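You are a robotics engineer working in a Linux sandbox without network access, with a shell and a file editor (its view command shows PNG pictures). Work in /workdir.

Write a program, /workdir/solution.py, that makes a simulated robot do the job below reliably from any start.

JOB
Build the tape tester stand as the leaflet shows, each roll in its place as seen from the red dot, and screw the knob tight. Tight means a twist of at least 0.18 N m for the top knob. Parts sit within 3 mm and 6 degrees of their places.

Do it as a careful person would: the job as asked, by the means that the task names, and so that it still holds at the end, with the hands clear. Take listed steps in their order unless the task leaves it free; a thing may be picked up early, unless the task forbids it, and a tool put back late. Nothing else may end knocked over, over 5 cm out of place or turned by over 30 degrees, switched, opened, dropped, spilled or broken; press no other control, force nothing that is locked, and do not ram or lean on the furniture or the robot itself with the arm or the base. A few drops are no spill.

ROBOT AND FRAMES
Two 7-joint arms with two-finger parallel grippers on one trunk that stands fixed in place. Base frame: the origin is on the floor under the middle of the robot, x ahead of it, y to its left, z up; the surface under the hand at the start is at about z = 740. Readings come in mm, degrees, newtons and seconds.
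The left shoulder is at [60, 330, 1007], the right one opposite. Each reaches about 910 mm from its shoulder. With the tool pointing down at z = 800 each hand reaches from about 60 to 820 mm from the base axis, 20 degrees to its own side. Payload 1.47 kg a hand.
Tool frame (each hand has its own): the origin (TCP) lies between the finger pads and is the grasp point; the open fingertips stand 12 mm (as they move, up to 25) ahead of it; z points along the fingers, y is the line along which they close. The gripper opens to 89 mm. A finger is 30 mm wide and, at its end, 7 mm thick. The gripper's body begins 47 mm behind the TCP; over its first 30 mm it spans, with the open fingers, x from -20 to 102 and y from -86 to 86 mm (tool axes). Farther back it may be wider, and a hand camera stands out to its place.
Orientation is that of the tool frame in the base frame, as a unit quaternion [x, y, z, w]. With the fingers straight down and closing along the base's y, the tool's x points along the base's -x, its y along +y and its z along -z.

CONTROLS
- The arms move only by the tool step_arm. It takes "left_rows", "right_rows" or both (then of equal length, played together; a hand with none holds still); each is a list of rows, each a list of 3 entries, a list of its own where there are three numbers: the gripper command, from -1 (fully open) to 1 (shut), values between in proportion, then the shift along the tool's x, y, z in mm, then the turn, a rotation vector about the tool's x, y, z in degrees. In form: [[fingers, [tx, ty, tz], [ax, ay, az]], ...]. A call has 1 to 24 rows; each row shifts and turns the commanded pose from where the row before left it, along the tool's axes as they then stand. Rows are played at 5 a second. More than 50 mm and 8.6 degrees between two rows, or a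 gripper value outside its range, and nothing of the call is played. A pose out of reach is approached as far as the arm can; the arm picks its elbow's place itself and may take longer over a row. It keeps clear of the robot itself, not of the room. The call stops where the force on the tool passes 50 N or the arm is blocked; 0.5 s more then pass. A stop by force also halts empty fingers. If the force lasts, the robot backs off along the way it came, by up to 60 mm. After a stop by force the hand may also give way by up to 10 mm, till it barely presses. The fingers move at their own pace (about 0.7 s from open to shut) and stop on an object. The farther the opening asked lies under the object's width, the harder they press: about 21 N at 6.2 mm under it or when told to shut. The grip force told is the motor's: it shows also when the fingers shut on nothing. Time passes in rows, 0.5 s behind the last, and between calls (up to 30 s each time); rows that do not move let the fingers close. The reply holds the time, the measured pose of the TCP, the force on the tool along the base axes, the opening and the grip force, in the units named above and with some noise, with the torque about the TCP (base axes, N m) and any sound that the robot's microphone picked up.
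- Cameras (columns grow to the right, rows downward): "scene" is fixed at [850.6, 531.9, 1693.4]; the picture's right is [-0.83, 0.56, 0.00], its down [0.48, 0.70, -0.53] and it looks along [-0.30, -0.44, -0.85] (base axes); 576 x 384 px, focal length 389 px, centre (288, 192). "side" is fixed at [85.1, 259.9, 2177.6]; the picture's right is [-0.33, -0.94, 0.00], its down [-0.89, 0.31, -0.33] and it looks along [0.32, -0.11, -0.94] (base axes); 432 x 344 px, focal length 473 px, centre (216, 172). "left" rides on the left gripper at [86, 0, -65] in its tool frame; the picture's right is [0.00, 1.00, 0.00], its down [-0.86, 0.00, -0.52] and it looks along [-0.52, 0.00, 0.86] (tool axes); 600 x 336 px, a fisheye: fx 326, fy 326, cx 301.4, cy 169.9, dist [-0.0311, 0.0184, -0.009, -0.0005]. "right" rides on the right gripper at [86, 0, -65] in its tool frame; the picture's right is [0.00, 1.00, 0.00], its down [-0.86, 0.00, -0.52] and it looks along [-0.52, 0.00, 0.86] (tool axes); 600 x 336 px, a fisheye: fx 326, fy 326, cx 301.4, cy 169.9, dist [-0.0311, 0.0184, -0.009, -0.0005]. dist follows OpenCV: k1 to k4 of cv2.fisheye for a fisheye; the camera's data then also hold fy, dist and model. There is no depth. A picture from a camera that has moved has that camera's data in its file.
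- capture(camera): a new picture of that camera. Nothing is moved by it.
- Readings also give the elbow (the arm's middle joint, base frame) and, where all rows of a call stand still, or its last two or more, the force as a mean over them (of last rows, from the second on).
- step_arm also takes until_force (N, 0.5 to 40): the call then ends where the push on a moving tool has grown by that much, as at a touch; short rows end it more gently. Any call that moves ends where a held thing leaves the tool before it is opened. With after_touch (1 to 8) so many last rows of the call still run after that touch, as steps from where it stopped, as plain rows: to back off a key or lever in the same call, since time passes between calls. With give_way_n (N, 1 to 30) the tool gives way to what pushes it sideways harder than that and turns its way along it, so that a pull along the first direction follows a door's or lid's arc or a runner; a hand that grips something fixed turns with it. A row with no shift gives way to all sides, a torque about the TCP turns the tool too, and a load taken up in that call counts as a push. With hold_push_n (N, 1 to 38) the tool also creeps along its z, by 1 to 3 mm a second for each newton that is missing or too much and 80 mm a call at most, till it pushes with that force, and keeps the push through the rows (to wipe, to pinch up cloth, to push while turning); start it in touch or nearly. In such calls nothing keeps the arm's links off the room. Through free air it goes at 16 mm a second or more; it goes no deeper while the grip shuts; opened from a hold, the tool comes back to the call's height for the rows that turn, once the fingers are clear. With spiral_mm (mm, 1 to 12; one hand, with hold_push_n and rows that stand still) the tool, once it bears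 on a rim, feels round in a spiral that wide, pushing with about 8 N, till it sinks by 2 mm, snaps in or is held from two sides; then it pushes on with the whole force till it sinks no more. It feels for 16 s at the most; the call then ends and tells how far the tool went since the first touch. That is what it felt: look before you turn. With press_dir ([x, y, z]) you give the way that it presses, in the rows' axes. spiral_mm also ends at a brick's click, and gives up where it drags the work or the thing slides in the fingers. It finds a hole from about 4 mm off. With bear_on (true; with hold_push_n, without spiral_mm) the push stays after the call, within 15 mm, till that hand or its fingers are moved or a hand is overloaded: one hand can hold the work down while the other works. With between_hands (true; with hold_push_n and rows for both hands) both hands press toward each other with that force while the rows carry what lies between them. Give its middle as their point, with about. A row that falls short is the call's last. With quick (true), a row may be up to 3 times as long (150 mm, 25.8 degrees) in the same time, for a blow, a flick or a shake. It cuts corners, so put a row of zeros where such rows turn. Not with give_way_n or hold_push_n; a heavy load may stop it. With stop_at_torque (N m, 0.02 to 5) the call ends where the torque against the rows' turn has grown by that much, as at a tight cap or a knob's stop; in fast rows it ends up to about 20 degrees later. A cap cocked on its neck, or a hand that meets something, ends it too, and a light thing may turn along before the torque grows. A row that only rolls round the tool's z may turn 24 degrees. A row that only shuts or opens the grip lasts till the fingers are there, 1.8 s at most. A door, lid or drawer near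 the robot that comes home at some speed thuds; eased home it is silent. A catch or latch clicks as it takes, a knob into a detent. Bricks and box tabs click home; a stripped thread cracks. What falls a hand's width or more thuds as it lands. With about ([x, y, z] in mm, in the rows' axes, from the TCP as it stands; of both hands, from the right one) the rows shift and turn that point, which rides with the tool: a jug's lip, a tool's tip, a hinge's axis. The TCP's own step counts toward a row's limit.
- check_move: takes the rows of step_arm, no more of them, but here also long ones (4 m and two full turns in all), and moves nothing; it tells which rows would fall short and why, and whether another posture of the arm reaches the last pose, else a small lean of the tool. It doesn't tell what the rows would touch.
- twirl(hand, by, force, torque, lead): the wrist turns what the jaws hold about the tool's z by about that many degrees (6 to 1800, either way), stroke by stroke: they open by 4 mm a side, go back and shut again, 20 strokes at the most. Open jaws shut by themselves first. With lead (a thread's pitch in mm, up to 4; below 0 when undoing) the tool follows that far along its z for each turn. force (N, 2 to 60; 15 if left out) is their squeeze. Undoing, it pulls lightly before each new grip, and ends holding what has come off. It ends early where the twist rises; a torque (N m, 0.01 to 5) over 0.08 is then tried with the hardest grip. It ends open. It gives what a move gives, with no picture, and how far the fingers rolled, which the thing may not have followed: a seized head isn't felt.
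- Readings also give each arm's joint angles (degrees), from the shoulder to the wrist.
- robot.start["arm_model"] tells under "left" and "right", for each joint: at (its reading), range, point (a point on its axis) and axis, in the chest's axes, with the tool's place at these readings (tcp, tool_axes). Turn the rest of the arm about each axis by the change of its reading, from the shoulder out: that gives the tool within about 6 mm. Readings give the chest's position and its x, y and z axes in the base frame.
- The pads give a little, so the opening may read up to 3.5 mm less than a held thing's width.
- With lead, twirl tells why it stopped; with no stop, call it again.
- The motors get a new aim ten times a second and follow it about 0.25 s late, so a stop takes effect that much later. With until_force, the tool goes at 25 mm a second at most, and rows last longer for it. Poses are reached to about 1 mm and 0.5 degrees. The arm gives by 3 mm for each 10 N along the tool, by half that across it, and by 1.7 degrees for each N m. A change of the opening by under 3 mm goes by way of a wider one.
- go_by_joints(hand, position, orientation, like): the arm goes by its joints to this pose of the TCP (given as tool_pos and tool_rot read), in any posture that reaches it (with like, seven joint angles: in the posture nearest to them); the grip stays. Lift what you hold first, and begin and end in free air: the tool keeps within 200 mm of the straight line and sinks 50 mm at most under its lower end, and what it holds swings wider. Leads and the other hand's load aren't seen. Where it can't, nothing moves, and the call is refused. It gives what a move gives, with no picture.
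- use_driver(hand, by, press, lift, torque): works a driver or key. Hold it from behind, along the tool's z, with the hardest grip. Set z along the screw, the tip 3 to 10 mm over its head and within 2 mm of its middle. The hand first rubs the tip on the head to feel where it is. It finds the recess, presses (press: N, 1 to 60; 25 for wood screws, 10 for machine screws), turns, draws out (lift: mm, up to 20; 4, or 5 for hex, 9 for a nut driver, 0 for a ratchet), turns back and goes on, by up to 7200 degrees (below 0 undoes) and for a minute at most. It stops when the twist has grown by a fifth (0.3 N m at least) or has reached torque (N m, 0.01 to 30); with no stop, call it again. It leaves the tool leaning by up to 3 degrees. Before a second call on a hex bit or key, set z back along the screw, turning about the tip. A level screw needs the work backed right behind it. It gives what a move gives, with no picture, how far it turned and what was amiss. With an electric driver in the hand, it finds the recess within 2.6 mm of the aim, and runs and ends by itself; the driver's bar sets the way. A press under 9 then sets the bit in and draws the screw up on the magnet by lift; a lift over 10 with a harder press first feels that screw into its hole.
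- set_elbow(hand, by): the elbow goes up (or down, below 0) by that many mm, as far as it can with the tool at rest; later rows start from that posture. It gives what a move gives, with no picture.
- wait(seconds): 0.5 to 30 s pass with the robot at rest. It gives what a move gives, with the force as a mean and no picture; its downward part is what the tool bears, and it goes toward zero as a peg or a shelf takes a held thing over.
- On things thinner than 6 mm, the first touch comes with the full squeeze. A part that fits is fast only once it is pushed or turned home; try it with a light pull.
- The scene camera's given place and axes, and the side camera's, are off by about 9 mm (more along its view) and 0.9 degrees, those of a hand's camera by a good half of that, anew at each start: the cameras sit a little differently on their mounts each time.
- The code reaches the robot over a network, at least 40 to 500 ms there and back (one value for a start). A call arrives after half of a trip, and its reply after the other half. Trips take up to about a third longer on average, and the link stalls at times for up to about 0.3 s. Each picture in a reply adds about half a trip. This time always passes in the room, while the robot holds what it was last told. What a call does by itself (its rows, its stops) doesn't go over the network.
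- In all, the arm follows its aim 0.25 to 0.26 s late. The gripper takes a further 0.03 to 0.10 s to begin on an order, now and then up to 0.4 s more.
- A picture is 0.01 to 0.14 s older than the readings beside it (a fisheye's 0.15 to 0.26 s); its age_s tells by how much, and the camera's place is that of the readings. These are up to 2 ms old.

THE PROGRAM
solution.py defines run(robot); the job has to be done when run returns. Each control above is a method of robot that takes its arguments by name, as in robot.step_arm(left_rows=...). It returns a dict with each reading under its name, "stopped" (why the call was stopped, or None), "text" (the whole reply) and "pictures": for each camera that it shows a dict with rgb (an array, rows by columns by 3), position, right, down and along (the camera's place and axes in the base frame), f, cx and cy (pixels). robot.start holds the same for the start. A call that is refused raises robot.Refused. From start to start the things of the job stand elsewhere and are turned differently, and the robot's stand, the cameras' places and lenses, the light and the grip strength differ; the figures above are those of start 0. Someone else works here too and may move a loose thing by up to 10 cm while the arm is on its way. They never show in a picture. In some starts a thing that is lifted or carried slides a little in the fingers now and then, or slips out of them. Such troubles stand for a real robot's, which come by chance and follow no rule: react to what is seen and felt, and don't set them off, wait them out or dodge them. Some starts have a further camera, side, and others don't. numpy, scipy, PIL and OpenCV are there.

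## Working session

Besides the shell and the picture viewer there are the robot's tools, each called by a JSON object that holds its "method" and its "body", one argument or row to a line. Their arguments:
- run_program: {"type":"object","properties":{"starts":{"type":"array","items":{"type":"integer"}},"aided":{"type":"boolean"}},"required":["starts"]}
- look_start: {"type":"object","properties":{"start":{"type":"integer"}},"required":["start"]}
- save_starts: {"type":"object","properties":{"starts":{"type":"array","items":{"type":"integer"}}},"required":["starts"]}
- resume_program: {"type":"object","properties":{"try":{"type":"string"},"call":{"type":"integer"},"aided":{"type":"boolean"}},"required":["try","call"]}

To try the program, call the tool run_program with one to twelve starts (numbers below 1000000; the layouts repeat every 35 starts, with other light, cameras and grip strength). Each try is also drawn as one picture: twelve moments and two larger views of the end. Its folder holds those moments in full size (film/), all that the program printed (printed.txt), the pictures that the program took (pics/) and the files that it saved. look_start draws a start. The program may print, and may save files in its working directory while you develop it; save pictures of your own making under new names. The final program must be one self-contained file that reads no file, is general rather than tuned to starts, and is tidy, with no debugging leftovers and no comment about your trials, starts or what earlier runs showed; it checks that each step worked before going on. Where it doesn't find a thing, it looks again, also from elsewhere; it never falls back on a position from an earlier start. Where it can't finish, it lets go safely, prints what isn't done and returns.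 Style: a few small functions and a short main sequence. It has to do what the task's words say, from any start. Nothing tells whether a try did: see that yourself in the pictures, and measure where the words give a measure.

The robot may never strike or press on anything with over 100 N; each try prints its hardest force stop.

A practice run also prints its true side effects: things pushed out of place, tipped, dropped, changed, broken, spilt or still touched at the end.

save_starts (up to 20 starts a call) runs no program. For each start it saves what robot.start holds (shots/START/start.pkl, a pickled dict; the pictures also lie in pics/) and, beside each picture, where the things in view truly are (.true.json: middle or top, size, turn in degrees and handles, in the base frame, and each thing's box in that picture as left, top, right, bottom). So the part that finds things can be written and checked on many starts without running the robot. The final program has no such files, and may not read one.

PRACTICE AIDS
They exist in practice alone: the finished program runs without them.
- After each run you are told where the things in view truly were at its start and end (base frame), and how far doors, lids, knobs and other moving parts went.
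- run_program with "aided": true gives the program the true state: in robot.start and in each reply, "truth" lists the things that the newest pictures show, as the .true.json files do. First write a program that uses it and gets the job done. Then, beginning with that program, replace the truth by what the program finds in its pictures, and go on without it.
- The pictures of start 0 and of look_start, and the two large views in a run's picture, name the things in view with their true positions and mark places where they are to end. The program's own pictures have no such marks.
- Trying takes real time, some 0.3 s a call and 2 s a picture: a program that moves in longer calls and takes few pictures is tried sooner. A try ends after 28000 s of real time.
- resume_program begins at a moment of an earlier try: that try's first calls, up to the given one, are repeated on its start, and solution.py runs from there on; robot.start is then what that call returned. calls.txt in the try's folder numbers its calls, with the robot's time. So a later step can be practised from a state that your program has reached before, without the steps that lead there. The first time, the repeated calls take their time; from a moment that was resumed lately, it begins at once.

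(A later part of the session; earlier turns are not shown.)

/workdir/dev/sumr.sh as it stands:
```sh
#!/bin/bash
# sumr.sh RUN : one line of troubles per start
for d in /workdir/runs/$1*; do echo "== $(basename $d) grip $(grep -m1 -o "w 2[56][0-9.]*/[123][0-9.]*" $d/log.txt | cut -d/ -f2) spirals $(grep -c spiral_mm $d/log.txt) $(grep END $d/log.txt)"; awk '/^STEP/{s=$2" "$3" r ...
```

{"method": "run_program", "body": {
  "starts": [18,19,20,21,22,28,29,3,12,14,30,31]
}}

```text
start 18: the program ran to its end; ended at 1068 s after 648 calls; force stops 0; side effects: none; picture: runs/028_start18/film.png
truly, at the start (base frame, mm): tester stand foot middle [504.0, -31.0, 817.0], turned -95.0 degrees; wooden peg middle [388.0, 41.0, 759.0], turned -93.0 degrees; red tester roll middle [459.0, -186.0, 750.0], turned 16.0 degrees; wooden peg middle [581.0, 109.0, 759.0], turned -75.0 degrees; yellow tester roll middle [766.0, -338.0, 754.0], turned -70.0 degrees; wooden peg middle [597.0, 231.0, 763.0], turned -156.0 degrees; green tester roll middle [534.0, -175.0, 750.0], turned 107.0 degrees; wooden peg middle [672.0, 349.0, 759.0], turned -152.0 degrees; blue tester roll middle [552.0, -450.0, 750.0], turned 130.0 degrees; round shelf middle [741.0, 59.0, 765.0], turned -92.0 degrees; wooden peg middle [846.0, 289.0, 759.0], turned -116.0 degrees; pink tester roll middle [775.0, -212.0, 754.0], turned 45.0 degrees; wooden peg middle [459.0, 296.0, 759.0], turned 4.0 degrees; orange tester roll middle [737.0, -473.0, 750.0], turned 71.0 degrees; wooden peg middle [905.0, 140.0, 759.0], turned -114.0 degrees; teal tester roll middle [400.0, -323.0, 750.0], turned -60.0 degrees
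truly, at the end (base frame, mm): tester stand foot middle [505.0, -29.0, 817.0], turned -96.0 degrees; wooden peg middle [473.0, 11.0, 773.0], turned -95.0 degrees; red tester roll middle [474.0, 11.0, 774.0], turned 45.0 degrees; wooden peg middle [545.0, 3.0, 773.0], turned 173.0 degrees; yellow tester roll middle [467.0, -60.0, 774.0], turned 39.0 degrees; wooden peg middle [538.0, -68.0, 773.0], turned -78.0 degrees; green tester roll middle [538.0, -67.0, 774.0], turned -134.0 degrees; wooden peg middle [540.0, -1.0, 858.0], turned -62.0 degrees; blue tester roll middle [544.0, 4.0, 774.0], turned 89.0 degrees; round shelf middle [505.0, -28.0, 859.0], turned -96.0 degrees; wooden peg middle [466.0, -61.0, 773.0], turned -117.0 degrees; pink tester roll middle [478.0, 6.0, 859.0], turned -6.0 degrees; wooden peg middle [472.0, -56.0, 858.0], turned -27.0 degrees; orange tester roll middle [472.0, -55.0, 859.0], turned 111.0 degrees; wooden peg middle [478.0, 6.0, 858.0], turned -173.0 degrees; teal tester roll middle [535.0, -63.0, 859.0], turned -151.0 degrees
trouble: the peg is not where it was
The stand is built and the knob is tight.

start 19: the program ran to its end; ended at 1346 s after 771 calls; force stops 0; side effects: none; picture: runs/028_start19/film.png
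truly, at the start (base frame, mm): tester stand foot middle [518.0, 21.0, 817.0], turned 81.0 degrees; wooden peg middle [665.0, 350.0, 759.0], turned -29.0 degrees; red tester roll middle [598.0, -327.0, 754.0], turned -120.0 degrees; wooden peg middle [508.0, 219.0, 759.0], turned -51.0 degrees; yellow tester roll middle [434.0, -317.0, 750.0], turned 106.0 degrees; wooden peg middle [781.0, -24.0, 759.0], turned -111.0 degrees; green tester roll middle [634.0, -193.0, 754.0], turned 60.0 degrees; wooden peg middle [774.0, 238.0, 763.0], turned 39.0 degrees; blue tester roll middle [738.0, -211.0, 754.0], turned -61.0 degrees; round shelf middle [705.0, 87.0, 765.0], turned -91.0 degrees; wooden peg middle [660.0, 424.0, 759.0], turned -137.0 degrees; pink tester roll middle [749.0, -290.0, 754.0], turned 98.0 degrees; wooden peg middle [684.0, 264.0, 763.0], turned -87.0 degrees; orange tester roll middle [676.0, -483.0, 750.0], turned 122.0 degrees; wooden peg middle [862.0, 178.0, 759.0], turned 69.0 degrees; teal tester roll middle [493.0, -157.0, 750.0], turned 22.0 degrees
truly, at the end (base frame, mm): tester stand foot middle [520.0, 20.0, 817.0], turned 81.0 degrees; wooden peg middle [484.0, -6.0, 858.0], turned 40.0 degrees; red tester roll middle [548.0, -20.0, 774.0], turned -61.0 degrees; wooden peg middle [555.0, 45.0, 858.0], turned -101.0 degrees; yellow tester roll middle [559.0, 50.0, 774.0], turned -10.0 degrees; wooden peg middle [494.0, 55.0, 858.0], turned -107.0 degrees; green tester roll middle [490.0, 63.0, 774.0], turned -21.0 degrees; wooden peg middle [560.0, 50.0, 773.0], turned -62.0 degrees; blue tester roll middle [479.0, -8.0, 774.0], turned -5.0 degrees; round shelf middle [520.0, 20.0, 859.0], turned -99.0 degrees; wooden peg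 middle [479.0, -9.0, 773.0], turned -157.0 degrees; pink tester roll middle [545.0, -17.0, 859.0], turned 17.0 degrees; wooden peg middle [490.0, 62.0, 773.0], turned 152.0 degrees; orange tester roll middle [555.0, 46.0, 859.0], turned -169.0 degrees; wooden peg middle [545.0, -16.0, 858.0], turned 39.0 degrees; teal tester roll middle [494.0, 56.0, 859.0], turned 21.0 degrees
trouble: the peg has left the fingers
trouble: the knob has left the fingers
The stand is built and the knob is tight.

start 20: the program ran to its end; ended at 1209 s after 704 calls; force stops 0; side effects: none; picture: runs/028_start20/film.png
truly, at the start (base frame, mm): tester stand foot middle [554.0, -12.0, 817.0], turned -90.0 degrees; wooden peg middle [741.0, 263.0, 763.0], turned -52.0 degrees; red tester roll middle [485.0, -432.0, 750.0], turned -135.0 degrees; wooden peg middle [654.0, 462.0, 759.0], turned -127.0 degrees; yellow tester roll middle [386.0, -155.0, 750.0], turned 59.0 degrees; wooden peg middle [354.0, 125.0, 759.0], turned -122.0 degrees; green tester roll middle [634.0, -161.0, 754.0], turned 60.0 degrees; wooden peg middle [449.0, 369.0, 759.0], turned -51.0 degrees; blue tester roll middle [716.0, -308.0, 754.0], turned 133.0 degrees; round shelf middle [686.0, 138.0, 765.0], turned -88.0 degrees; wooden peg middle [570.0, 443.0, 759.0], turned -45.0 degrees; pink tester roll middle [473.0, -356.0, 750.0], turned -69.0 degrees; wooden peg middle [813.0, 205.0, 759.0], turned 14.0 degrees; orange tester roll middle [584.0, -234.0, 754.0], turned 6.0 degrees; wooden peg middle [500.0, 181.0, 759.0], turned 127.0 degrees; teal tester roll middle [560.0, -161.0, 754.0], turned -90.0 degrees
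truly, at the end (base frame, mm): tester stand foot middle [553.0, -12.0, 817.0], turned -90.0 degrees; wooden peg middle [523.0, 18.0, 858.0], turned -82.0 degrees; red tester roll middle [519.0, 23.0, 774.0], turned -75.0 degrees; wooden peg middle [589.0, 25.0, 773.0], turned 103.0 degrees; yellow tester roll middle [518.0, -49.0, 774.0], turned 179.0 degrees; wooden peg middle [522.0, -43.0, 858.0], turned -153.0 degrees; green tester roll middle [590.0, -47.0, 774.0], turned 100.0 degrees; wooden peg middle [589.0, -48.0, 773.0], turned -20.0 degrees; blue tester roll middle [589.0, 25.0, 774.0], turned 53.0 degrees; round shelf middle [553.0, -12.0, 859.0], turned -90.0 degrees; wooden peg middle [585.0, -43.0, 858.0], turned -42.0 degrees; pink tester roll middle [521.0, 19.0, 859.0], turned 14.0 degrees; wooden peg middle [518.0, -48.0, 773.0], turned 32.0 degrees; orange tester roll middle [522.0, -43.0, 859.0], turned 115.0 degrees; wooden peg middle [518.0, 24.0, 773.0], turned 107.0 degrees; teal tester roll middle [584.0, -43.0, 859.0], turned -160.0 degrees
trouble: the peg is not where it was
trouble: the peg is not where it was
The stand is built and the knob is tight.

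start 21: the program ran to its end; ended at 1231 s after 643 calls; force stops 0; side effects: none; picture: runs/028_start21/film.png
truly, at the start (base frame, mm): tester stand foot middle [498.0, 10.0, 817.0], turned 102.0 degrees; wooden peg middle [660.0, 356.0, 759.0], turned 165.0 degrees; red tester roll middle [796.0, -352.0, 750.0], turned -157.0 degrees; wooden peg middle [504.0, 162.0, 759.0], turned -74.0 degrees; yellow tester roll middle [637.0, -242.0, 754.0], turned 95.0 degrees; wooden peg middle [593.0, 217.0, 763.0], turned -46.0 degrees; green tester roll middle [371.0, -195.0, 750.0], turned 87.0 degrees; wooden peg middle [666.0, 178.0, 763.0], turned -85.0 degrees; blue tester roll middle [689.0, -346.0, 754.0], turned -64.0 degrees; round shelf middle [681.0, 54.0, 765.0], turned -87.0 degrees; wooden peg middle [361.0, 83.0, 759.0], turned -159.0 degrees; pink tester roll middle [710.0, -466.0, 750.0], turned 159.0 degrees; wooden peg middle [404.0, 238.0, 759.0], turned -17.0 degrees; orange tester roll middle [457.0, -160.0, 750.0], turned 163.0 degrees; wooden peg middle [450.0, 401.0, 759.0], turned -131.0 degrees; teal tester roll middle [619.0, -135.0, 750.0], turned 15.0 degrees
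truly, at the end (base frame, mm): tester stand foot middle [499.0, 11.0, 817.0], turned 102.0 degrees; wooden peg middle [472.0, -32.0, 773.0], turned 116.0 degrees; red tester roll middle [540.0, -16.0, 774.0], turned -57.0 degrees; wooden peg middle [536.0, -12.0, 858.0], turned -155.0 degrees; yellow tester roll middle [527.0, 53.0, 774.0], turned 45.0 degrees; wooden peg middle [526.0, 53.0, 773.0], turned -156.0 degrees; green tester roll middle [457.0, 38.0, 774.0], turned 115.0 degrees; wooden peg middle [475.0, -26.0, 858.0], turned -93.0 degrees; blue tester roll middle [472.0, -32.0, 774.0], turned 65.0 degrees; round shelf middle [499.0, 11.0, 859.0], turned -77.0 degrees; wooden peg middle [462.0, 34.0, 858.0], turned -179.0 degrees; pink tester roll middle [537.0, -13.0, 859.0], turned 107.0 degrees; wooden peg middle [522.0, 48.0, 858.0], turned 14.0 degrees; orange tester roll middle [523.0, 48.0, 859.0], turned -109.0 degrees; wooden peg middle [541.0, -17.0, 773.0], turned 9.0 degrees; teal tester roll middle [463.0, 35.0, 859.0], turned -75.0 degrees
trouble: the peg is not where it was
The stand is built and the knob is tight.

start 22: the program ran to its end; ended at 1261 s after 718 calls; force stops 0; side effects: none; picture: runs/028_start22/film.png
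truly, at the start (base frame, mm): tester stand foot middle [582.0, 3.0, 817.0], turned -84.0 degrees; wooden peg middle [674.0, 303.0, 763.0], turned -84.0 degrees; red tester roll middle [499.0, -318.0, 750.0], turned -118.0 degrees; wooden peg middle [925.0, 319.0, 759.0], turned -168.0 degrees; yellow tester roll middle [739.0, -321.0, 754.0], turned 100.0 degrees; wooden peg middle [765.0, 446.0, 759.0], turned -69.0 degrees; green tester roll middle [689.0, -231.0, 754.0], turned -114.0 degrees; wooden peg middle [528.0, 444.0, 759.0], turned 163.0 degrees; blue tester roll middle [809.0, -403.0, 750.0], turned -104.0 degrees; round shelf middle [749.0, 125.0, 765.0], turned -90.0 degrees; wooden peg middle [595.0, 124.0, 759.0], turned 9.0 degrees; pink tester roll middle [492.0, -139.0, 750.0], turned -37.0 degrees; wooden peg middle [566.0, 168.0, 759.0], turned -180.0 degrees; orange tester roll middle [764.0, 8.0, 750.0], turned -28.0 degrees; wooden peg middle [469.0, 365.0, 759.0], turned -126.0 degrees; teal tester roll middle [736.0, -74.0, 750.0], turned -151.0 degrees
truly, at the end (base frame, mm): tester stand foot middle [583.0, 4.0, 817.0], turned -84.0 degrees; wooden peg middle [551.0, -35.0, 773.0], turned -45.0 degrees; red tester roll middle [545.0, 37.0, 774.0], turned -68.0 degrees; wooden peg middle [550.0, 31.0, 858.0], turned 129.0 degrees; yellow tester roll middle [551.0, -34.0, 774.0], turned -120.0 degrees; wooden peg middle [616.0, 43.0, 773.0], turned -149.0 degrees; green tester roll middle [623.0, -29.0, 774.0], turned -61.0 degrees; wooden peg middle [544.0, 36.0, 773.0], turned 22.0 degrees; blue tester roll middle [616.0, 42.0, 774.0], turned -6.0 degrees; round shelf middle [583.0, 3.0, 859.0], turned -85.0 degrees; wooden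 peg middle [611.0, 37.0, 858.0], turned 88.0 degrees; pink tester roll middle [550.0, 30.0, 859.0], turned -28.0 degrees; wooden peg middle [617.0, -24.0, 858.0], turned -171.0 degrees; orange tester roll middle [557.0, -31.0, 859.0], turned 21.0 degrees; wooden peg middle [622.0, -29.0, 773.0], turned -97.0 degrees; teal tester roll middle [618.0, -25.0, 859.0], turned -132.0 degrees
trouble: the green is not where it was
trouble: go_by_joints was refused: it found no way there; nothing moved
The stand is built and the knob is tight.

start 28: the program ran to its end; ended at 1184 s after 625 calls; force stops 0; side effects: none; picture: runs/028_start28/film.png
truly, at the start (base frame, mm): tester stand foot middle [502.0, -19.0, 817.0], turned -6.0 degrees; wooden peg middle [546.0, 140.0, 759.0], turned 56.0 degrees; red tester roll middle [602.0, -456.0, 750.0], turned -144.0 degrees; wooden peg middle [426.0, 291.0, 759.0], turned 38.0 degrees; yellow tester roll middle [718.0, -27.0, 750.0], turned 102.0 degrees; wooden peg middle [595.0, 108.0, 759.0], turned -82.0 degrees; green tester roll middle [631.0, -193.0, 754.0], turned -140.0 degrees; wooden peg middle [409.0, 184.0, 759.0], turned 172.0 degrees; blue tester roll middle [716.0, -345.0, 754.0], turned 150.0 degrees; round shelf middle [699.0, 85.0, 765.0], turned -92.0 degrees; wooden peg middle [725.0, 344.0, 759.0], turned 165.0 degrees; pink tester roll middle [597.0, -316.0, 754.0], turned -167.0 degrees; wooden peg middle [722.0, 285.0, 763.0], turned -57.0 degrees; orange tester roll middle [851.0, -300.0, 750.0], turned -144.0 degrees; wooden peg middle [466.0, 164.0, 759.0], turned 104.0 degrees; teal tester roll middle [343.0, -99.0, 750.0], turned 64.0 degrees
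truly, at the end (base frame, mm): tester stand foot middle [505.0, -18.0, 817.0], turned -16.0 degrees; wooden peg middle [461.0, -42.0, 773.0], turned 127.0 degrees; red tester roll middle [462.0, -41.0, 774.0], turned -104.0 degrees; wooden peg middle [550.0, 6.0, 773.0], turned -11.0 degrees; yellow tester roll middle [530.0, -62.0, 774.0], turned 132.0 degrees; wooden peg middle [481.0, 27.0, 773.0], turned -82.0 degrees; green tester roll middle [550.0, 5.0, 774.0], turned -169.0 degrees; wooden peg middle [544.0, 4.0, 858.0], turned 141.0 degrees; blue tester roll middle [481.0, 27.0, 774.0], turned 100.0 degrees; round shelf middle [506.0, -18.0, 859.0], turned -106.0 degrees; wooden peg middle [468.0, -39.0, 858.0], turned -104.0 degrees; pink tester roll middle [468.0, -38.0, 859.0], turned -167.0 degrees; wooden peg middle [485.0, 21.0, 858.0], turned -155.0 degrees; orange tester roll middle [527.0, -55.0, 859.0], turned 155.0 degrees; wooden peg middle [527.0, -55.0, 858.0], turned 43.0 degrees; teal tester roll middle [545.0, 5.0, 859.0], turned 133.0 degrees
The stand is built and the knob is tight.

start 29: the program ran to its end; ended at 377 s after 229 calls; force stops 0; side effects: none; picture: runs/028_start29/film.png
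truly, at the start (base frame, mm): tester stand foot middle [422.0, 19.0, 817.0], turned 120.0 degrees; wooden peg middle [510.0, 399.0, 759.0], turned 9.0 degrees; red tester roll middle [446.0, -219.0, 750.0], turned 158.0 degrees; wooden peg middle [704.0, 421.0, 759.0], turned -101.0 degrees; yellow tester roll middle [444.0, -146.0, 750.0], turned 172.0 degrees; wooden peg middle [336.0, 281.0, 759.0], turned 27.0 degrees; green tester roll middle [738.0, 9.0, 750.0], turned 6.0 degrees; wooden peg middle [544.0, 201.0, 759.0], turned 15.0 degrees; blue tester roll middle [566.0, -398.0, 750.0], turned 54.0 degrees; round shelf middle [614.0, 96.0, 765.0], turned -92.0 degrees; wooden peg middle [851.0, 300.0, 759.0], turned -135.0 degrees; pink tester roll middle [554.0, -179.0, 754.0], turned 20.0 degrees; wooden peg middle [490.0, 171.0, 759.0], turned 143.0 degrees; orange tester roll middle [708.0, -161.0, 754.0], turned -150.0 degrees; wooden peg middle [608.0, 432.0, 759.0], turned -136.0 degrees; teal tester roll middle [610.0, -48.0, 750.0], turned -109.0 degrees
truly, at the end (base frame, mm): tester stand foot middle [422.0, 19.0, 817.0], turned 120.0 degrees; wooden peg middle [510.0, 399.0, 759.0], turned 9.0 degrees; red tester roll middle [446.0, -219.0, 750.0], turned 158.0 degrees; wooden peg middle [452.0, 22.0, 777.0], turned -132.0 degrees; yellow tester roll middle [444.0, -146.0, 750.0], turned 172.0 degrees; wooden peg middle [336.0, 281.0, 759.0], turned 27.0 degrees; green tester roll middle [738.0, 9.0, 750.0], turned 6.0 degrees; wooden peg middle [544.0, 201.0, 759.0], turned 15.0 degrees; blue tester roll middle [566.0, -398.0, 750.0], turned 54.0 degrees; round shelf middle [614.0, 96.0, 765.0], turned -92.0 degrees; wooden peg middle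 [851.0, 300.0, 759.0], turned -135.0 degrees; pink tester roll middle [554.0, -179.0, 754.0], turned 20.0 degrees; wooden peg middle [490.0, 171.0, 759.0], turned 143.0 degrees; orange tester roll middle [708.0, -161.0, 754.0], turned -150.0 degrees; wooden peg middle [608.0, 432.0, 759.0], turned -136.0 degrees; teal tester roll middle [610.0, -48.0, 750.0], turned -109.0 degrees
trouble: the peg has left the fingers
trouble: no hand can get at the peg
trouble: no hand can get at the peg
trouble: no hand can get at the peg
trouble: no hand can get at the peg
trouble: no hand can get at the peg
trouble: no hand can get at the peg
Not done: peg, peg, peg, peg, yellow, green, blue, red, shelf, peg, peg, peg, peg, orange, teal, purple, pink, knob

start 3: the program ran to its end; ended at 1078 s after 627 calls; force stops 0; side effects: none; picture: runs/028_start3/film.png
truly, at the start (base frame, mm): tester stand foot middle [559.0, 105.0, 817.0], turned -90.0 degrees; wooden peg middle [413.0, 389.0, 759.0], turned 35.0 degrees; red tester roll middle [832.0, -186.0, 750.0], turned 106.0 degrees; wooden peg middle [397.0, 193.0, 759.0], turned 85.0 degrees; yellow tester roll middle [373.0, 2.0, 750.0], turned -165.0 degrees; wooden peg middle [514.0, 477.0, 759.0], turned 13.0 degrees; green tester roll middle [646.0, -98.0, 754.0], turned 96.0 degrees; wooden peg middle [747.0, 510.0, 759.0], turned 165.0 degrees; blue tester roll middle [377.0, -117.0, 750.0], turned 141.0 degrees; round shelf middle [707.0, 206.0, 765.0], turned -91.0 degrees; wooden peg middle [421.0, 333.0, 759.0], turned 172.0 degrees; pink tester roll middle [549.0, -121.0, 754.0], turned 172.0 degrees; wooden peg middle [430.0, 149.0, 759.0], turned 89.0 degrees; orange tester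 roll middle [733.0, 26.0, 750.0], turned -151.0 degrees; wooden peg middle [834.0, 358.0, 759.0], turned -143.0 degrees; teal tester roll middle [450.0, -41.0, 750.0], turned -50.0 degrees
truly, at the end (base frame, mm): tester stand foot middle [560.0, 105.0, 817.0], turned -90.0 degrees; wooden peg middle [529.0, 74.0, 858.0], turned 26.0 degrees; red tester roll middle [525.0, 142.0, 774.0], turned 86.0 degrees; wooden peg middle [524.0, 141.0, 773.0], turned -25.0 degrees; yellow tester roll middle [525.0, 69.0, 774.0], turned -55.0 degrees; wooden peg middle [591.0, 136.0, 858.0], turned 127.0 degrees; green tester roll middle [596.0, 69.0, 774.0], turned -144.0 degrees; wooden peg middle [524.0, 69.0, 773.0], turned 125.0 degrees; blue tester roll middle [596.0, 141.0, 774.0], turned 51.0 degrees; round shelf middle [560.0, 105.0, 859.0], turned 0.0 degrees; wooden peg middle [591.0, 74.0, 858.0], turned 72.0 degrees; pink tester roll middle [530.0, 135.0, 859.0], turned 132.0 degrees; wooden peg middle [596.0, 142.0, 773.0], turned 79.0 degrees; orange tester roll middle [530.0, 75.0, 859.0], turned -81.0 degrees; wooden peg middle [529.0, 136.0, 858.0], turned -142.0 degrees; teal tester roll middle [592.0, 73.0, 859.0], turned -10.0 degrees
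The stand is built and the knob is tight.

start 12: the program ran to its end; ended at 1311 s after 705 calls; force stops 0; side effects: none; picture: runs/028_start12/film.png
truly, at the start (base frame, mm): tester stand foot middle [469.0, 187.0, 817.0], turned -126.0 degrees; wooden peg middle [653.0, 523.0, 759.0], turned 146.0 degrees; red tester roll middle [725.0, -195.0, 754.0], turned 46.0 degrees; wooden peg middle [375.0, 373.0, 759.0], turned -117.0 degrees; yellow tester roll middle [440.0, -107.0, 750.0], turned 80.0 degrees; wooden peg middle [680.0, 89.0, 759.0], turned 26.0 degrees; green tester roll middle [703.0, -79.0, 754.0], turned 82.0 degrees; wooden peg middle [578.0, 404.0, 763.0], turned -162.0 degrees; blue tester roll middle [575.0, -355.0, 750.0], turned 43.0 degrees; round shelf middle [697.0, 226.0, 765.0], turned -82.0 degrees; wooden peg middle [500.0, 550.0, 759.0], turned 62.0 degrees; pink tester roll middle [458.0, 25.0, 750.0], turned 66.0 degrees; wooden peg middle [632.0, 425.0, 763.0], turned -56.0 degrees; orange tester roll middle [534.0, 34.0, 750.0], turned -14.0 degrees; wooden peg middle [555.0, 542.0, 759.0], turned 32.0 degrees; teal tester roll middle [546.0, -217.0, 754.0], turned -93.0 degrees
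truly, at the end (base frame, mm): tester stand foot middle [469.0, 188.0, 817.0], turned -126.0 degrees; wooden peg middle [519.0, 196.0, 773.0], turned 56.0 degrees; red tester roll middle [460.0, 238.0, 774.0], turned -15.0 degrees; wooden peg middle [475.0, 144.0, 858.0], turned 111.0 degrees; yellow tester roll middle [420.0, 180.0, 774.0], turned 119.0 degrees; wooden peg middle [477.0, 138.0, 773.0], turned 126.0 degrees; green tester roll middle [478.0, 137.0, 774.0], turned 172.0 degrees; wooden peg middle [462.0, 232.0, 858.0], turned 177.0 degrees; blue tester roll middle [519.0, 196.0, 774.0], turned -158.0 degrees; round shelf middle [469.0, 188.0, 859.0], turned -126.0 degrees; wooden peg middle [426.0, 181.0, 858.0], turned 87.0 degrees; pink tester roll middle [462.0, 233.0, 859.0], turned 75.0 degrees; wooden peg middle [419.0, 180.0, 773.0], turned -55.0 degrees; orange tester roll middle [426.0, 181.0, 859.0], turned -25.0 degrees; wooden peg middle [461.0, 238.0, 773.0], turned -19.0 degrees; teal tester roll middle [475.0, 144.0, 859.0], turned -43.0 degrees
trouble: go_by_joints was refused: it found no way there; nothing moved
The stand is built and the knob is tight.

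start 14: the program ran to its end; ended at 1189 s after 639 calls; force stops 0; side effects: none; picture: runs/028_start14/film.png
truly, at the start (base frame, mm): tester stand foot middle [505.0, -22.0, 817.0], turned 55.0 degrees; wooden peg middle [494.0, 179.0, 759.0], turned -3.0 degrees; red tester roll middle [761.0, -301.0, 754.0], turned 155.0 degrees; wooden peg middle [490.0, 123.0, 759.0], turned -91.0 degrees; yellow tester roll middle [525.0, -413.0, 750.0], turned 174.0 degrees; wooden peg middle [548.0, 339.0, 759.0], turned 154.0 degrees; green tester roll middle [668.0, -460.0, 750.0], turned 171.0 degrees; wooden peg middle [605.0, 363.0, 759.0], turned -153.0 degrees; blue tester roll middle [771.0, -376.0, 754.0], turned 165.0 degrees; round shelf middle [734.0, 87.0, 765.0], turned -88.0 degrees; wooden peg middle [660.0, 267.0, 763.0], turned -54.0 degrees; pink tester roll middle [458.0, -193.0, 750.0], turned -94.0 degrees; wooden peg middle [692.0, 362.0, 759.0], turned -13.0 degrees; orange tester roll middle [758.0, -211.0, 754.0], turned -150.0 degrees; wooden peg middle [762.0, 263.0, 763.0], turned -78.0 degrees; teal tester roll middle [631.0, -285.0, 754.0], turned 10.0 degrees
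truly, at the end (base frame, mm): tester stand foot middle [504.0, -23.0, 817.0], turned 56.0 degrees; wooden peg middle [548.0, -14.0, 858.0], turned -72.0 degrees; red tester roll middle [515.0, -71.0, 774.0], turned -104.0 degrees; wooden peg middle [496.0, 20.0, 858.0], turned 10.0 degrees; yellow tester roll middle [554.0, -12.0, 774.0], turned -75.0 degrees; wooden peg middle [462.0, -31.0, 858.0], turned 78.0 degrees; green tester roll middle [495.0, 26.0, 774.0], turned -178.0 degrees; wooden peg middle [513.0, -65.0, 858.0], turned 177.0 degrees; blue tester roll middle [455.0, -32.0, 774.0], turned -159.0 degrees; round shelf middle [505.0, -22.0, 859.0], turned -124.0 degrees; wooden peg middle [495.0, 27.0, 773.0], turned -113.0 degrees; pink tester roll middle [513.0, -65.0, 859.0], turned 46.0 degrees; wooden peg middle [515.0, -72.0, 773.0], turned 6.0 degrees; orange tester roll middle [548.0, -13.0, 859.0], turned 180.0 degrees; wooden peg middle [555.0, -12.0, 773.0], turned -157.0 degrees; teal tester roll middle [495.0, 21.0, 859.0], turned 150.0 degrees
The stand is built and the knob is tight.

start 30: the program ran to its end; ended at 1179 s after 659 calls; force stops 0; side effects: none; picture: runs/028_start30/film.png
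truly, at the start (base frame, mm): tester stand foot middle [530.0, -4.0, 817.0], turned -95.0 degrees; wooden peg middle [874.0, 324.0, 759.0], turned -132.0 degrees; red tester roll middle [705.0, -263.0, 754.0], turned 76.0 degrees; wooden peg middle [578.0, 174.0, 759.0], turned -80.0 degrees; yellow tester roll middle [745.0, -65.0, 750.0], turned 114.0 degrees; wooden peg middle [790.0, 383.0, 759.0], turned 90.0 degrees; green tester roll middle [452.0, -185.0, 750.0], turned -180.0 degrees; wooden peg middle [527.0, 120.0, 759.0], turned 13.0 degrees; blue tester roll middle [739.0, -418.0, 750.0], turned 11.0 degrees; round shelf middle [699.0, 125.0, 765.0], turned -90.0 degrees; wooden peg middle [608.0, 270.0, 763.0], turned 43.0 degrees; pink tester roll middle [601.0, -320.0, 754.0], turned 85.0 degrees; wooden peg middle [577.0, 448.0, 759.0], turned -39.0 degrees; orange tester roll middle [808.0, -290.0, 750.0], turned 161.0 degrees; wooden peg middle [415.0, 339.0, 759.0], turned 164.0 degrees; teal tester roll middle [380.0, -257.0, 750.0], turned 178.0 degrees
truly, at the end (base frame, mm): tester stand foot middle [530.0, -4.0, 817.0], turned -96.0 degrees; wooden peg middle [562.0, -44.0, 773.0], turned -52.0 degrees; red tester roll middle [497.0, 35.0, 774.0], turned 36.0 degrees; wooden peg middle [498.0, 36.0, 773.0], turned -110.0 degrees; yellow tester roll middle [491.0, -36.0, 774.0], turned 143.0 degrees; wooden peg middle [570.0, 28.0, 773.0], turned -19.0 degrees; green tester roll middle [561.0, -43.0, 774.0], turned -171.0 degrees; wooden peg middle [496.0, -31.0, 858.0], turned 102.0 degrees; blue tester roll middle [570.0, 26.0, 774.0], turned -90.0 degrees; round shelf middle [530.0, -3.0, 859.0], turned -96.0 degrees; wooden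 peg middle [491.0, -36.0, 773.0], turned 93.0 degrees; pink tester roll middle [503.0, 31.0, 859.0], turned 135.0 degrees; wooden peg middle [558.0, -38.0, 858.0], turned -160.0 degrees; orange tester roll middle [496.0, -31.0, 859.0], turned -169.0 degrees; wooden peg middle [564.0, 24.0, 858.0], turned -117.0 degrees; teal tester roll middle [558.0, -38.0, 859.0], turned -173.0 degrees
trouble: the hand met something on its way
The stand is built and the knob is tight.

start 31: the program ran to its end; ended at 1341 s after 683 calls; force stops 0; side effects: none; picture: runs/028_start31/film.png
truly, at the start (base frame, mm): tester stand foot middle [477.0, -26.0, 817.0], turned -29.0 degrees; wooden peg middle [883.0, 186.0, 759.0], turned 46.0 degrees; red tester roll middle [564.0, -171.0, 750.0], turned -3.0 degrees; wooden peg middle [609.0, 207.0, 763.0], turned -86.0 degrees; yellow tester roll middle [444.0, -297.0, 750.0], turned -50.0 degrees; wooden peg middle [614.0, 137.0, 763.0], turned 106.0 degrees; green tester roll middle [613.0, -296.0, 754.0], turned -169.0 degrees; wooden peg middle [628.0, 333.0, 759.0], turned 129.0 degrees; blue tester roll middle [661.0, -402.0, 754.0], turned 6.0 degrees; round shelf middle [699.0, 25.0, 765.0], turned -90.0 degrees; wooden peg middle [403.0, 227.0, 759.0], turned -134.0 degrees; pink tester roll middle [637.0, -558.0, 750.0], turned -63.0 degrees; wooden peg middle [801.0, 142.0, 763.0], turned -69.0 degrees; orange tester roll middle [663.0, -86.0, 750.0], turned 103.0 degrees; wooden peg middle [368.0, 170.0, 759.0], turned 177.0 degrees; teal tester roll middle [548.0, -329.0, 754.0], turned -5.0 degrees
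truly, at the end (base frame, mm): tester stand foot middle [477.0, -25.0, 817.0], turned -29.0 degrees; wooden peg middle [464.0, 24.0, 773.0], turned -24.0 degrees; red tester roll middle [430.0, -39.0, 774.0], turned 7.0 degrees; wooden peg middle [520.0, -13.0, 858.0], turned -114.0 degrees; yellow tester roll middle [492.0, -73.0, 774.0], turned 79.0 degrees; wooden peg middle [465.0, 17.0, 858.0], turned 136.0 degrees; green tester roll middle [527.0, -12.0, 774.0], turned -59.0 degrees; wooden peg middle [491.0, -74.0, 773.0], turned -142.0 degrees; blue tester roll middle [465.0, 22.0, 774.0], turned 15.0 degrees; round shelf middle [478.0, -25.0, 859.0], turned -29.0 degrees; wooden peg middle [490.0, -68.0, 858.0], turned -135.0 degrees; pink tester roll middle [436.0, -37.0, 859.0], turned -23.0 degrees; wooden peg middle [436.0, -37.0, 858.0], turned -30.0 degrees; orange tester roll middle [489.0, -68.0, 859.0], turned 53.0 degrees; wooden peg middle [527.0, -11.0, 773.0], turned 148.0 degrees; teal tester roll middle [520.0, -13.0, 859.0], turned 25.0 degrees
trouble: the peg has left the fingers
The stand is built and the knob is tight.
```

```bash
cd /workdir; dev/sumr.sh 028 | cut -c1-700; grep -B3 -A1 "TROUBLE go_by" runs/028_start22/log.txt runs/028_start12/log.txt -h | cut -c1-190;  grep -B6 "TROUBLE the hand met" runs/028_start30/log.txt | cut -c1-190
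```

```text
== 028_start12 grip 28.0 spirals 0 END real 1445 cpu 74
  291[blue 2 r0] go_by_joints was refused: it found no wa;  686[knob 0 r0] VIA right [759.  80. 776.  10.  35.] tip_by 0 kn;
== 028_start14 grip 27.9 spirals 2 END real 1363 cpu 65
  619[knob 0 r0] VIA right [ 752. -123.  776.   40.   25.] tip_by;
== 028_start18 grip 27.8 spirals 0 END real 1229 cpu 71
  391[peg 1 r0] TIPPED peg [510. 397. 740.] 57 230 0.21;  392[peg 1 r0] the peg is not where it was;
== 028_start19 grip 28.2 spirals 0 END real 1504 cpu 95
  140[peg 2 r0] the peg has left the fingers;  164[peg 2 r1] VIA left [472. -11. 800.   0.  35.] tip_by 0 peg;  412[shelf 0 r0] SLID 2.845834710691475 Hold(kind='shelf', offset;  701[knob 0 r0] the knob has left the fingers;  722[knob 0 r1] TIPPED knob [ 833. -133.  740.] 179 164 0.84;  725[knob 0 r1] TIPPED knob [913. 564. 739.] 92 183 0.41;  727[knob 0 r1] VIA right [ 818. -129.  774.  344.   57.] tip_by;  737[knob 0 r1] TIPPED knob [ 832. -133.  740.] 180 337 0.86;  760[knob 0 r1] TIPPED knob [ 419. -118.  740.] 93 191 0.57;  761[knob 0 r1] VIA left [ 401. -122.  774.  371.   57.] tip_by ;  773[knob 0 r1] TIPPED knob [ 419. -118.  740.] 97 190 0.77;
== 028_start20 grip 26.3 spirals 0 END real 1353 cpu 83
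  154[peg 2 r0] TIPPED peg [499. 181. 739.] 90 54 0.38;  155[peg 2 r0] the peg is not where it was;  218[peg 3 r0] TIPPED peg [588. 425. 740.] 56 333 0.22;  219[peg 3 r0] the peg is not where it was;  694[pink 3 r0] SLID 3.6388274960941547 Hold(kind='roll', offset;
== 028_start21 grip 28.2 spirals 0 END real 1375 cpu 73
  125[peg 2 r0] TIPPED peg [669. 333. 740.] 55 313 0.19;  126[peg 2 r0] the peg is not where it was;  200[peg 3 r0] SLID 2.449863786749862 Hold(kind='peg', offset=a;  267[green 1 r0] SLID 3.1632314078275354 Hold(kind='roll', offset;
== 028_start22 grip 27.3 spirals 0 END real 1389 cpu 79
  260[green 1 r0] the green is not where it was;  328[blue 2 r0] go_by_joints was refused: it found no wa;
== 028_start28 grip 27.7 spirals 1 END real 1319 cpu 63

== 028_start29 grip 21.8 spirals 0 END real 396 cpu 82
  74[peg 0 r0] the peg has left the fingers;  97[peg 0 r1] TIPPED peg [451.  21. 763.] 88 315 0.9;  99[peg 0 r1] no hand can get at the peg;  122[peg 0 r2] TIPPED peg [455.  25. 764.] 54 116 0.71;  124[peg 0 r2] VIA left [465.  30. 799. 206.  49.] tip_by 0 peg;  135[peg 0 r2] TIPPED peg [452.  23. 762.] 86 135 0.96;  136[peg 0 r2] no hand can get at the peg;  158[peg 0 r3] TIPPED peg [452.  20. 764.] 58 310 0.7;  160[peg 0 r3] no hand can get at the peg;  183[peg 0 r4] TIPPED peg [451.  23. 762.] 89 314 0.9;  185[peg 0 r4] no hand can get at the peg;  208[peg 0 r5] TIPPED peg [452.  22. 764.] 91 136 0.8;  210[peg 0 r5] no hand can get at the peg;  233[peg 0 r6] TIPPED peg [453.  19. 764.] 55
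== 028_start3 grip 27.3 spirals 0 END real 1246 cpu 64

== 028_start30 grip 27.4 spirals 3 END real 1334 cpu 72
  302[red 3 r0] the hand met something on its way;
== 028_start31 grip 22.2 spirals 0 END real 1442 cpu 75
  106[peg 1 r0] the peg has left the fingers;  130[peg 1 r1] VIA left [527. -12. 800. 230.  25.] tip_by 0 peg;
#287 516.4 r step  at [ 794.4 -405.3  770.2    9.8   57.1] e [-1.  -0.4 -0.3] w 43.1/27.6 F [-0.1, 0.3, 0.1]  
#288 518.0 r step  at [ 793.6 -403.6  814.9    9.8   57. ] e [-1.8  1.3 -0.6] w 43.1/27.8 F [-0.5, 0.4, -1.1]  
#289 521.5 r step  at [ 794.9 -406.6  983.3    9.8   57.1] e [-0.5 -1.7 -1.7] w 43.1/28.2 F [0.4, -0.3, 0.0]  
TROUBLE go_by_joints was refused: it found no way there; nothing moved
#290 521.5 r go_b  at [ 794.9 -406.6  983.3    9.8   57.1] e [-0. -0. -0.] w 43.1/28.2 F [0.4, -0.3, 0.0]  
--
#248 465.6 r step  at [ 574.5 -339.9  814.   -90.1   57.1] e [-0.3  0.7 -1.5] w 42.1/27.7 F [-0.4, -0.5, -0.1]  
#249 468.3 r step  at [ 575.2 -341.7  985.   -90.3   57. ] e [ 0.4 -1.1  0. ] w 42.1/28.1 F [0.4, 0.8, 0.2]  
#250 470.5 r go_b  at [ 570.1 -200.4  984.7  -14.7   47.2] e [-0.  0. -0.] w 42.1/28.0 F [-0.3, -0.7, -0.3]  
TROUBLE go_by_joints was refused: it found no way there; nothing moved
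#251 470.5 r go_b  at [ 570.1 -200.4  984.7  -14.7   47.2] e [ 0.  0. -0.] w 42.1/28.0 F [-0.3, -0.7, -0.3]  
#254 471.6 r go_b  at [ 702.6 -264.   984.8   39.7   24.9] e [ 0. -0. -0.] w 60.9/0.0 F [0.6, 0.2, -0.3]  
#255 478.8 r step {'until_force': 4} at [ 702.4 -265.6  822.6   39.7   24.9] e [-0.3 -1.4  0.8] w 60.9/0.1 F [0.9, 0.1, -0.2]  
#256 479.9 r wait  at [ 702.3 -265.6  822.8   39.7   24.9] e [-0.4 -1.4  1. ] w 60.9/0.0 F [-0.2, -0.7, -0.5]  
   fit v47 sight [ 704.  -263.5  744.     0.     0.    41.1] d [-0.54 -0.88  0.    0.    0.    0.  ] q 0.83
#258 481.2 r step {'until_force': 4} at [ 702.4 -265.9  817.3   39.7   24.9] e [ 0.3 -0.9  0.5] w 60.9/0.0 F [0.0, -0.1, 0.5]  
#259 483.7 r step {'until_force': 4} at [ 702.1 -266.7  781.5   39.7   25. ] e [-0.  -1.7  4.7] w 60.9/0.0 F [0.0, 0.6, 0.3] TOUCH 
TROUBLE the hand met something on its way
```

```bash
cd /workdir; ls; wc -l src/*
```

```text
__pycache__
dev
pics
runs
shots
solution.py
src
start0
view
  104 src/10_head.py
  127 src/20_see.py
  171 src/30_fit.py
  303 src/40_world.py
  189 src/50_plan.py
  124 src/60_hand.py
  326 src/70_job.py
   52 src/80_run.py
   54 src/90_dev.py
 1450 total
```

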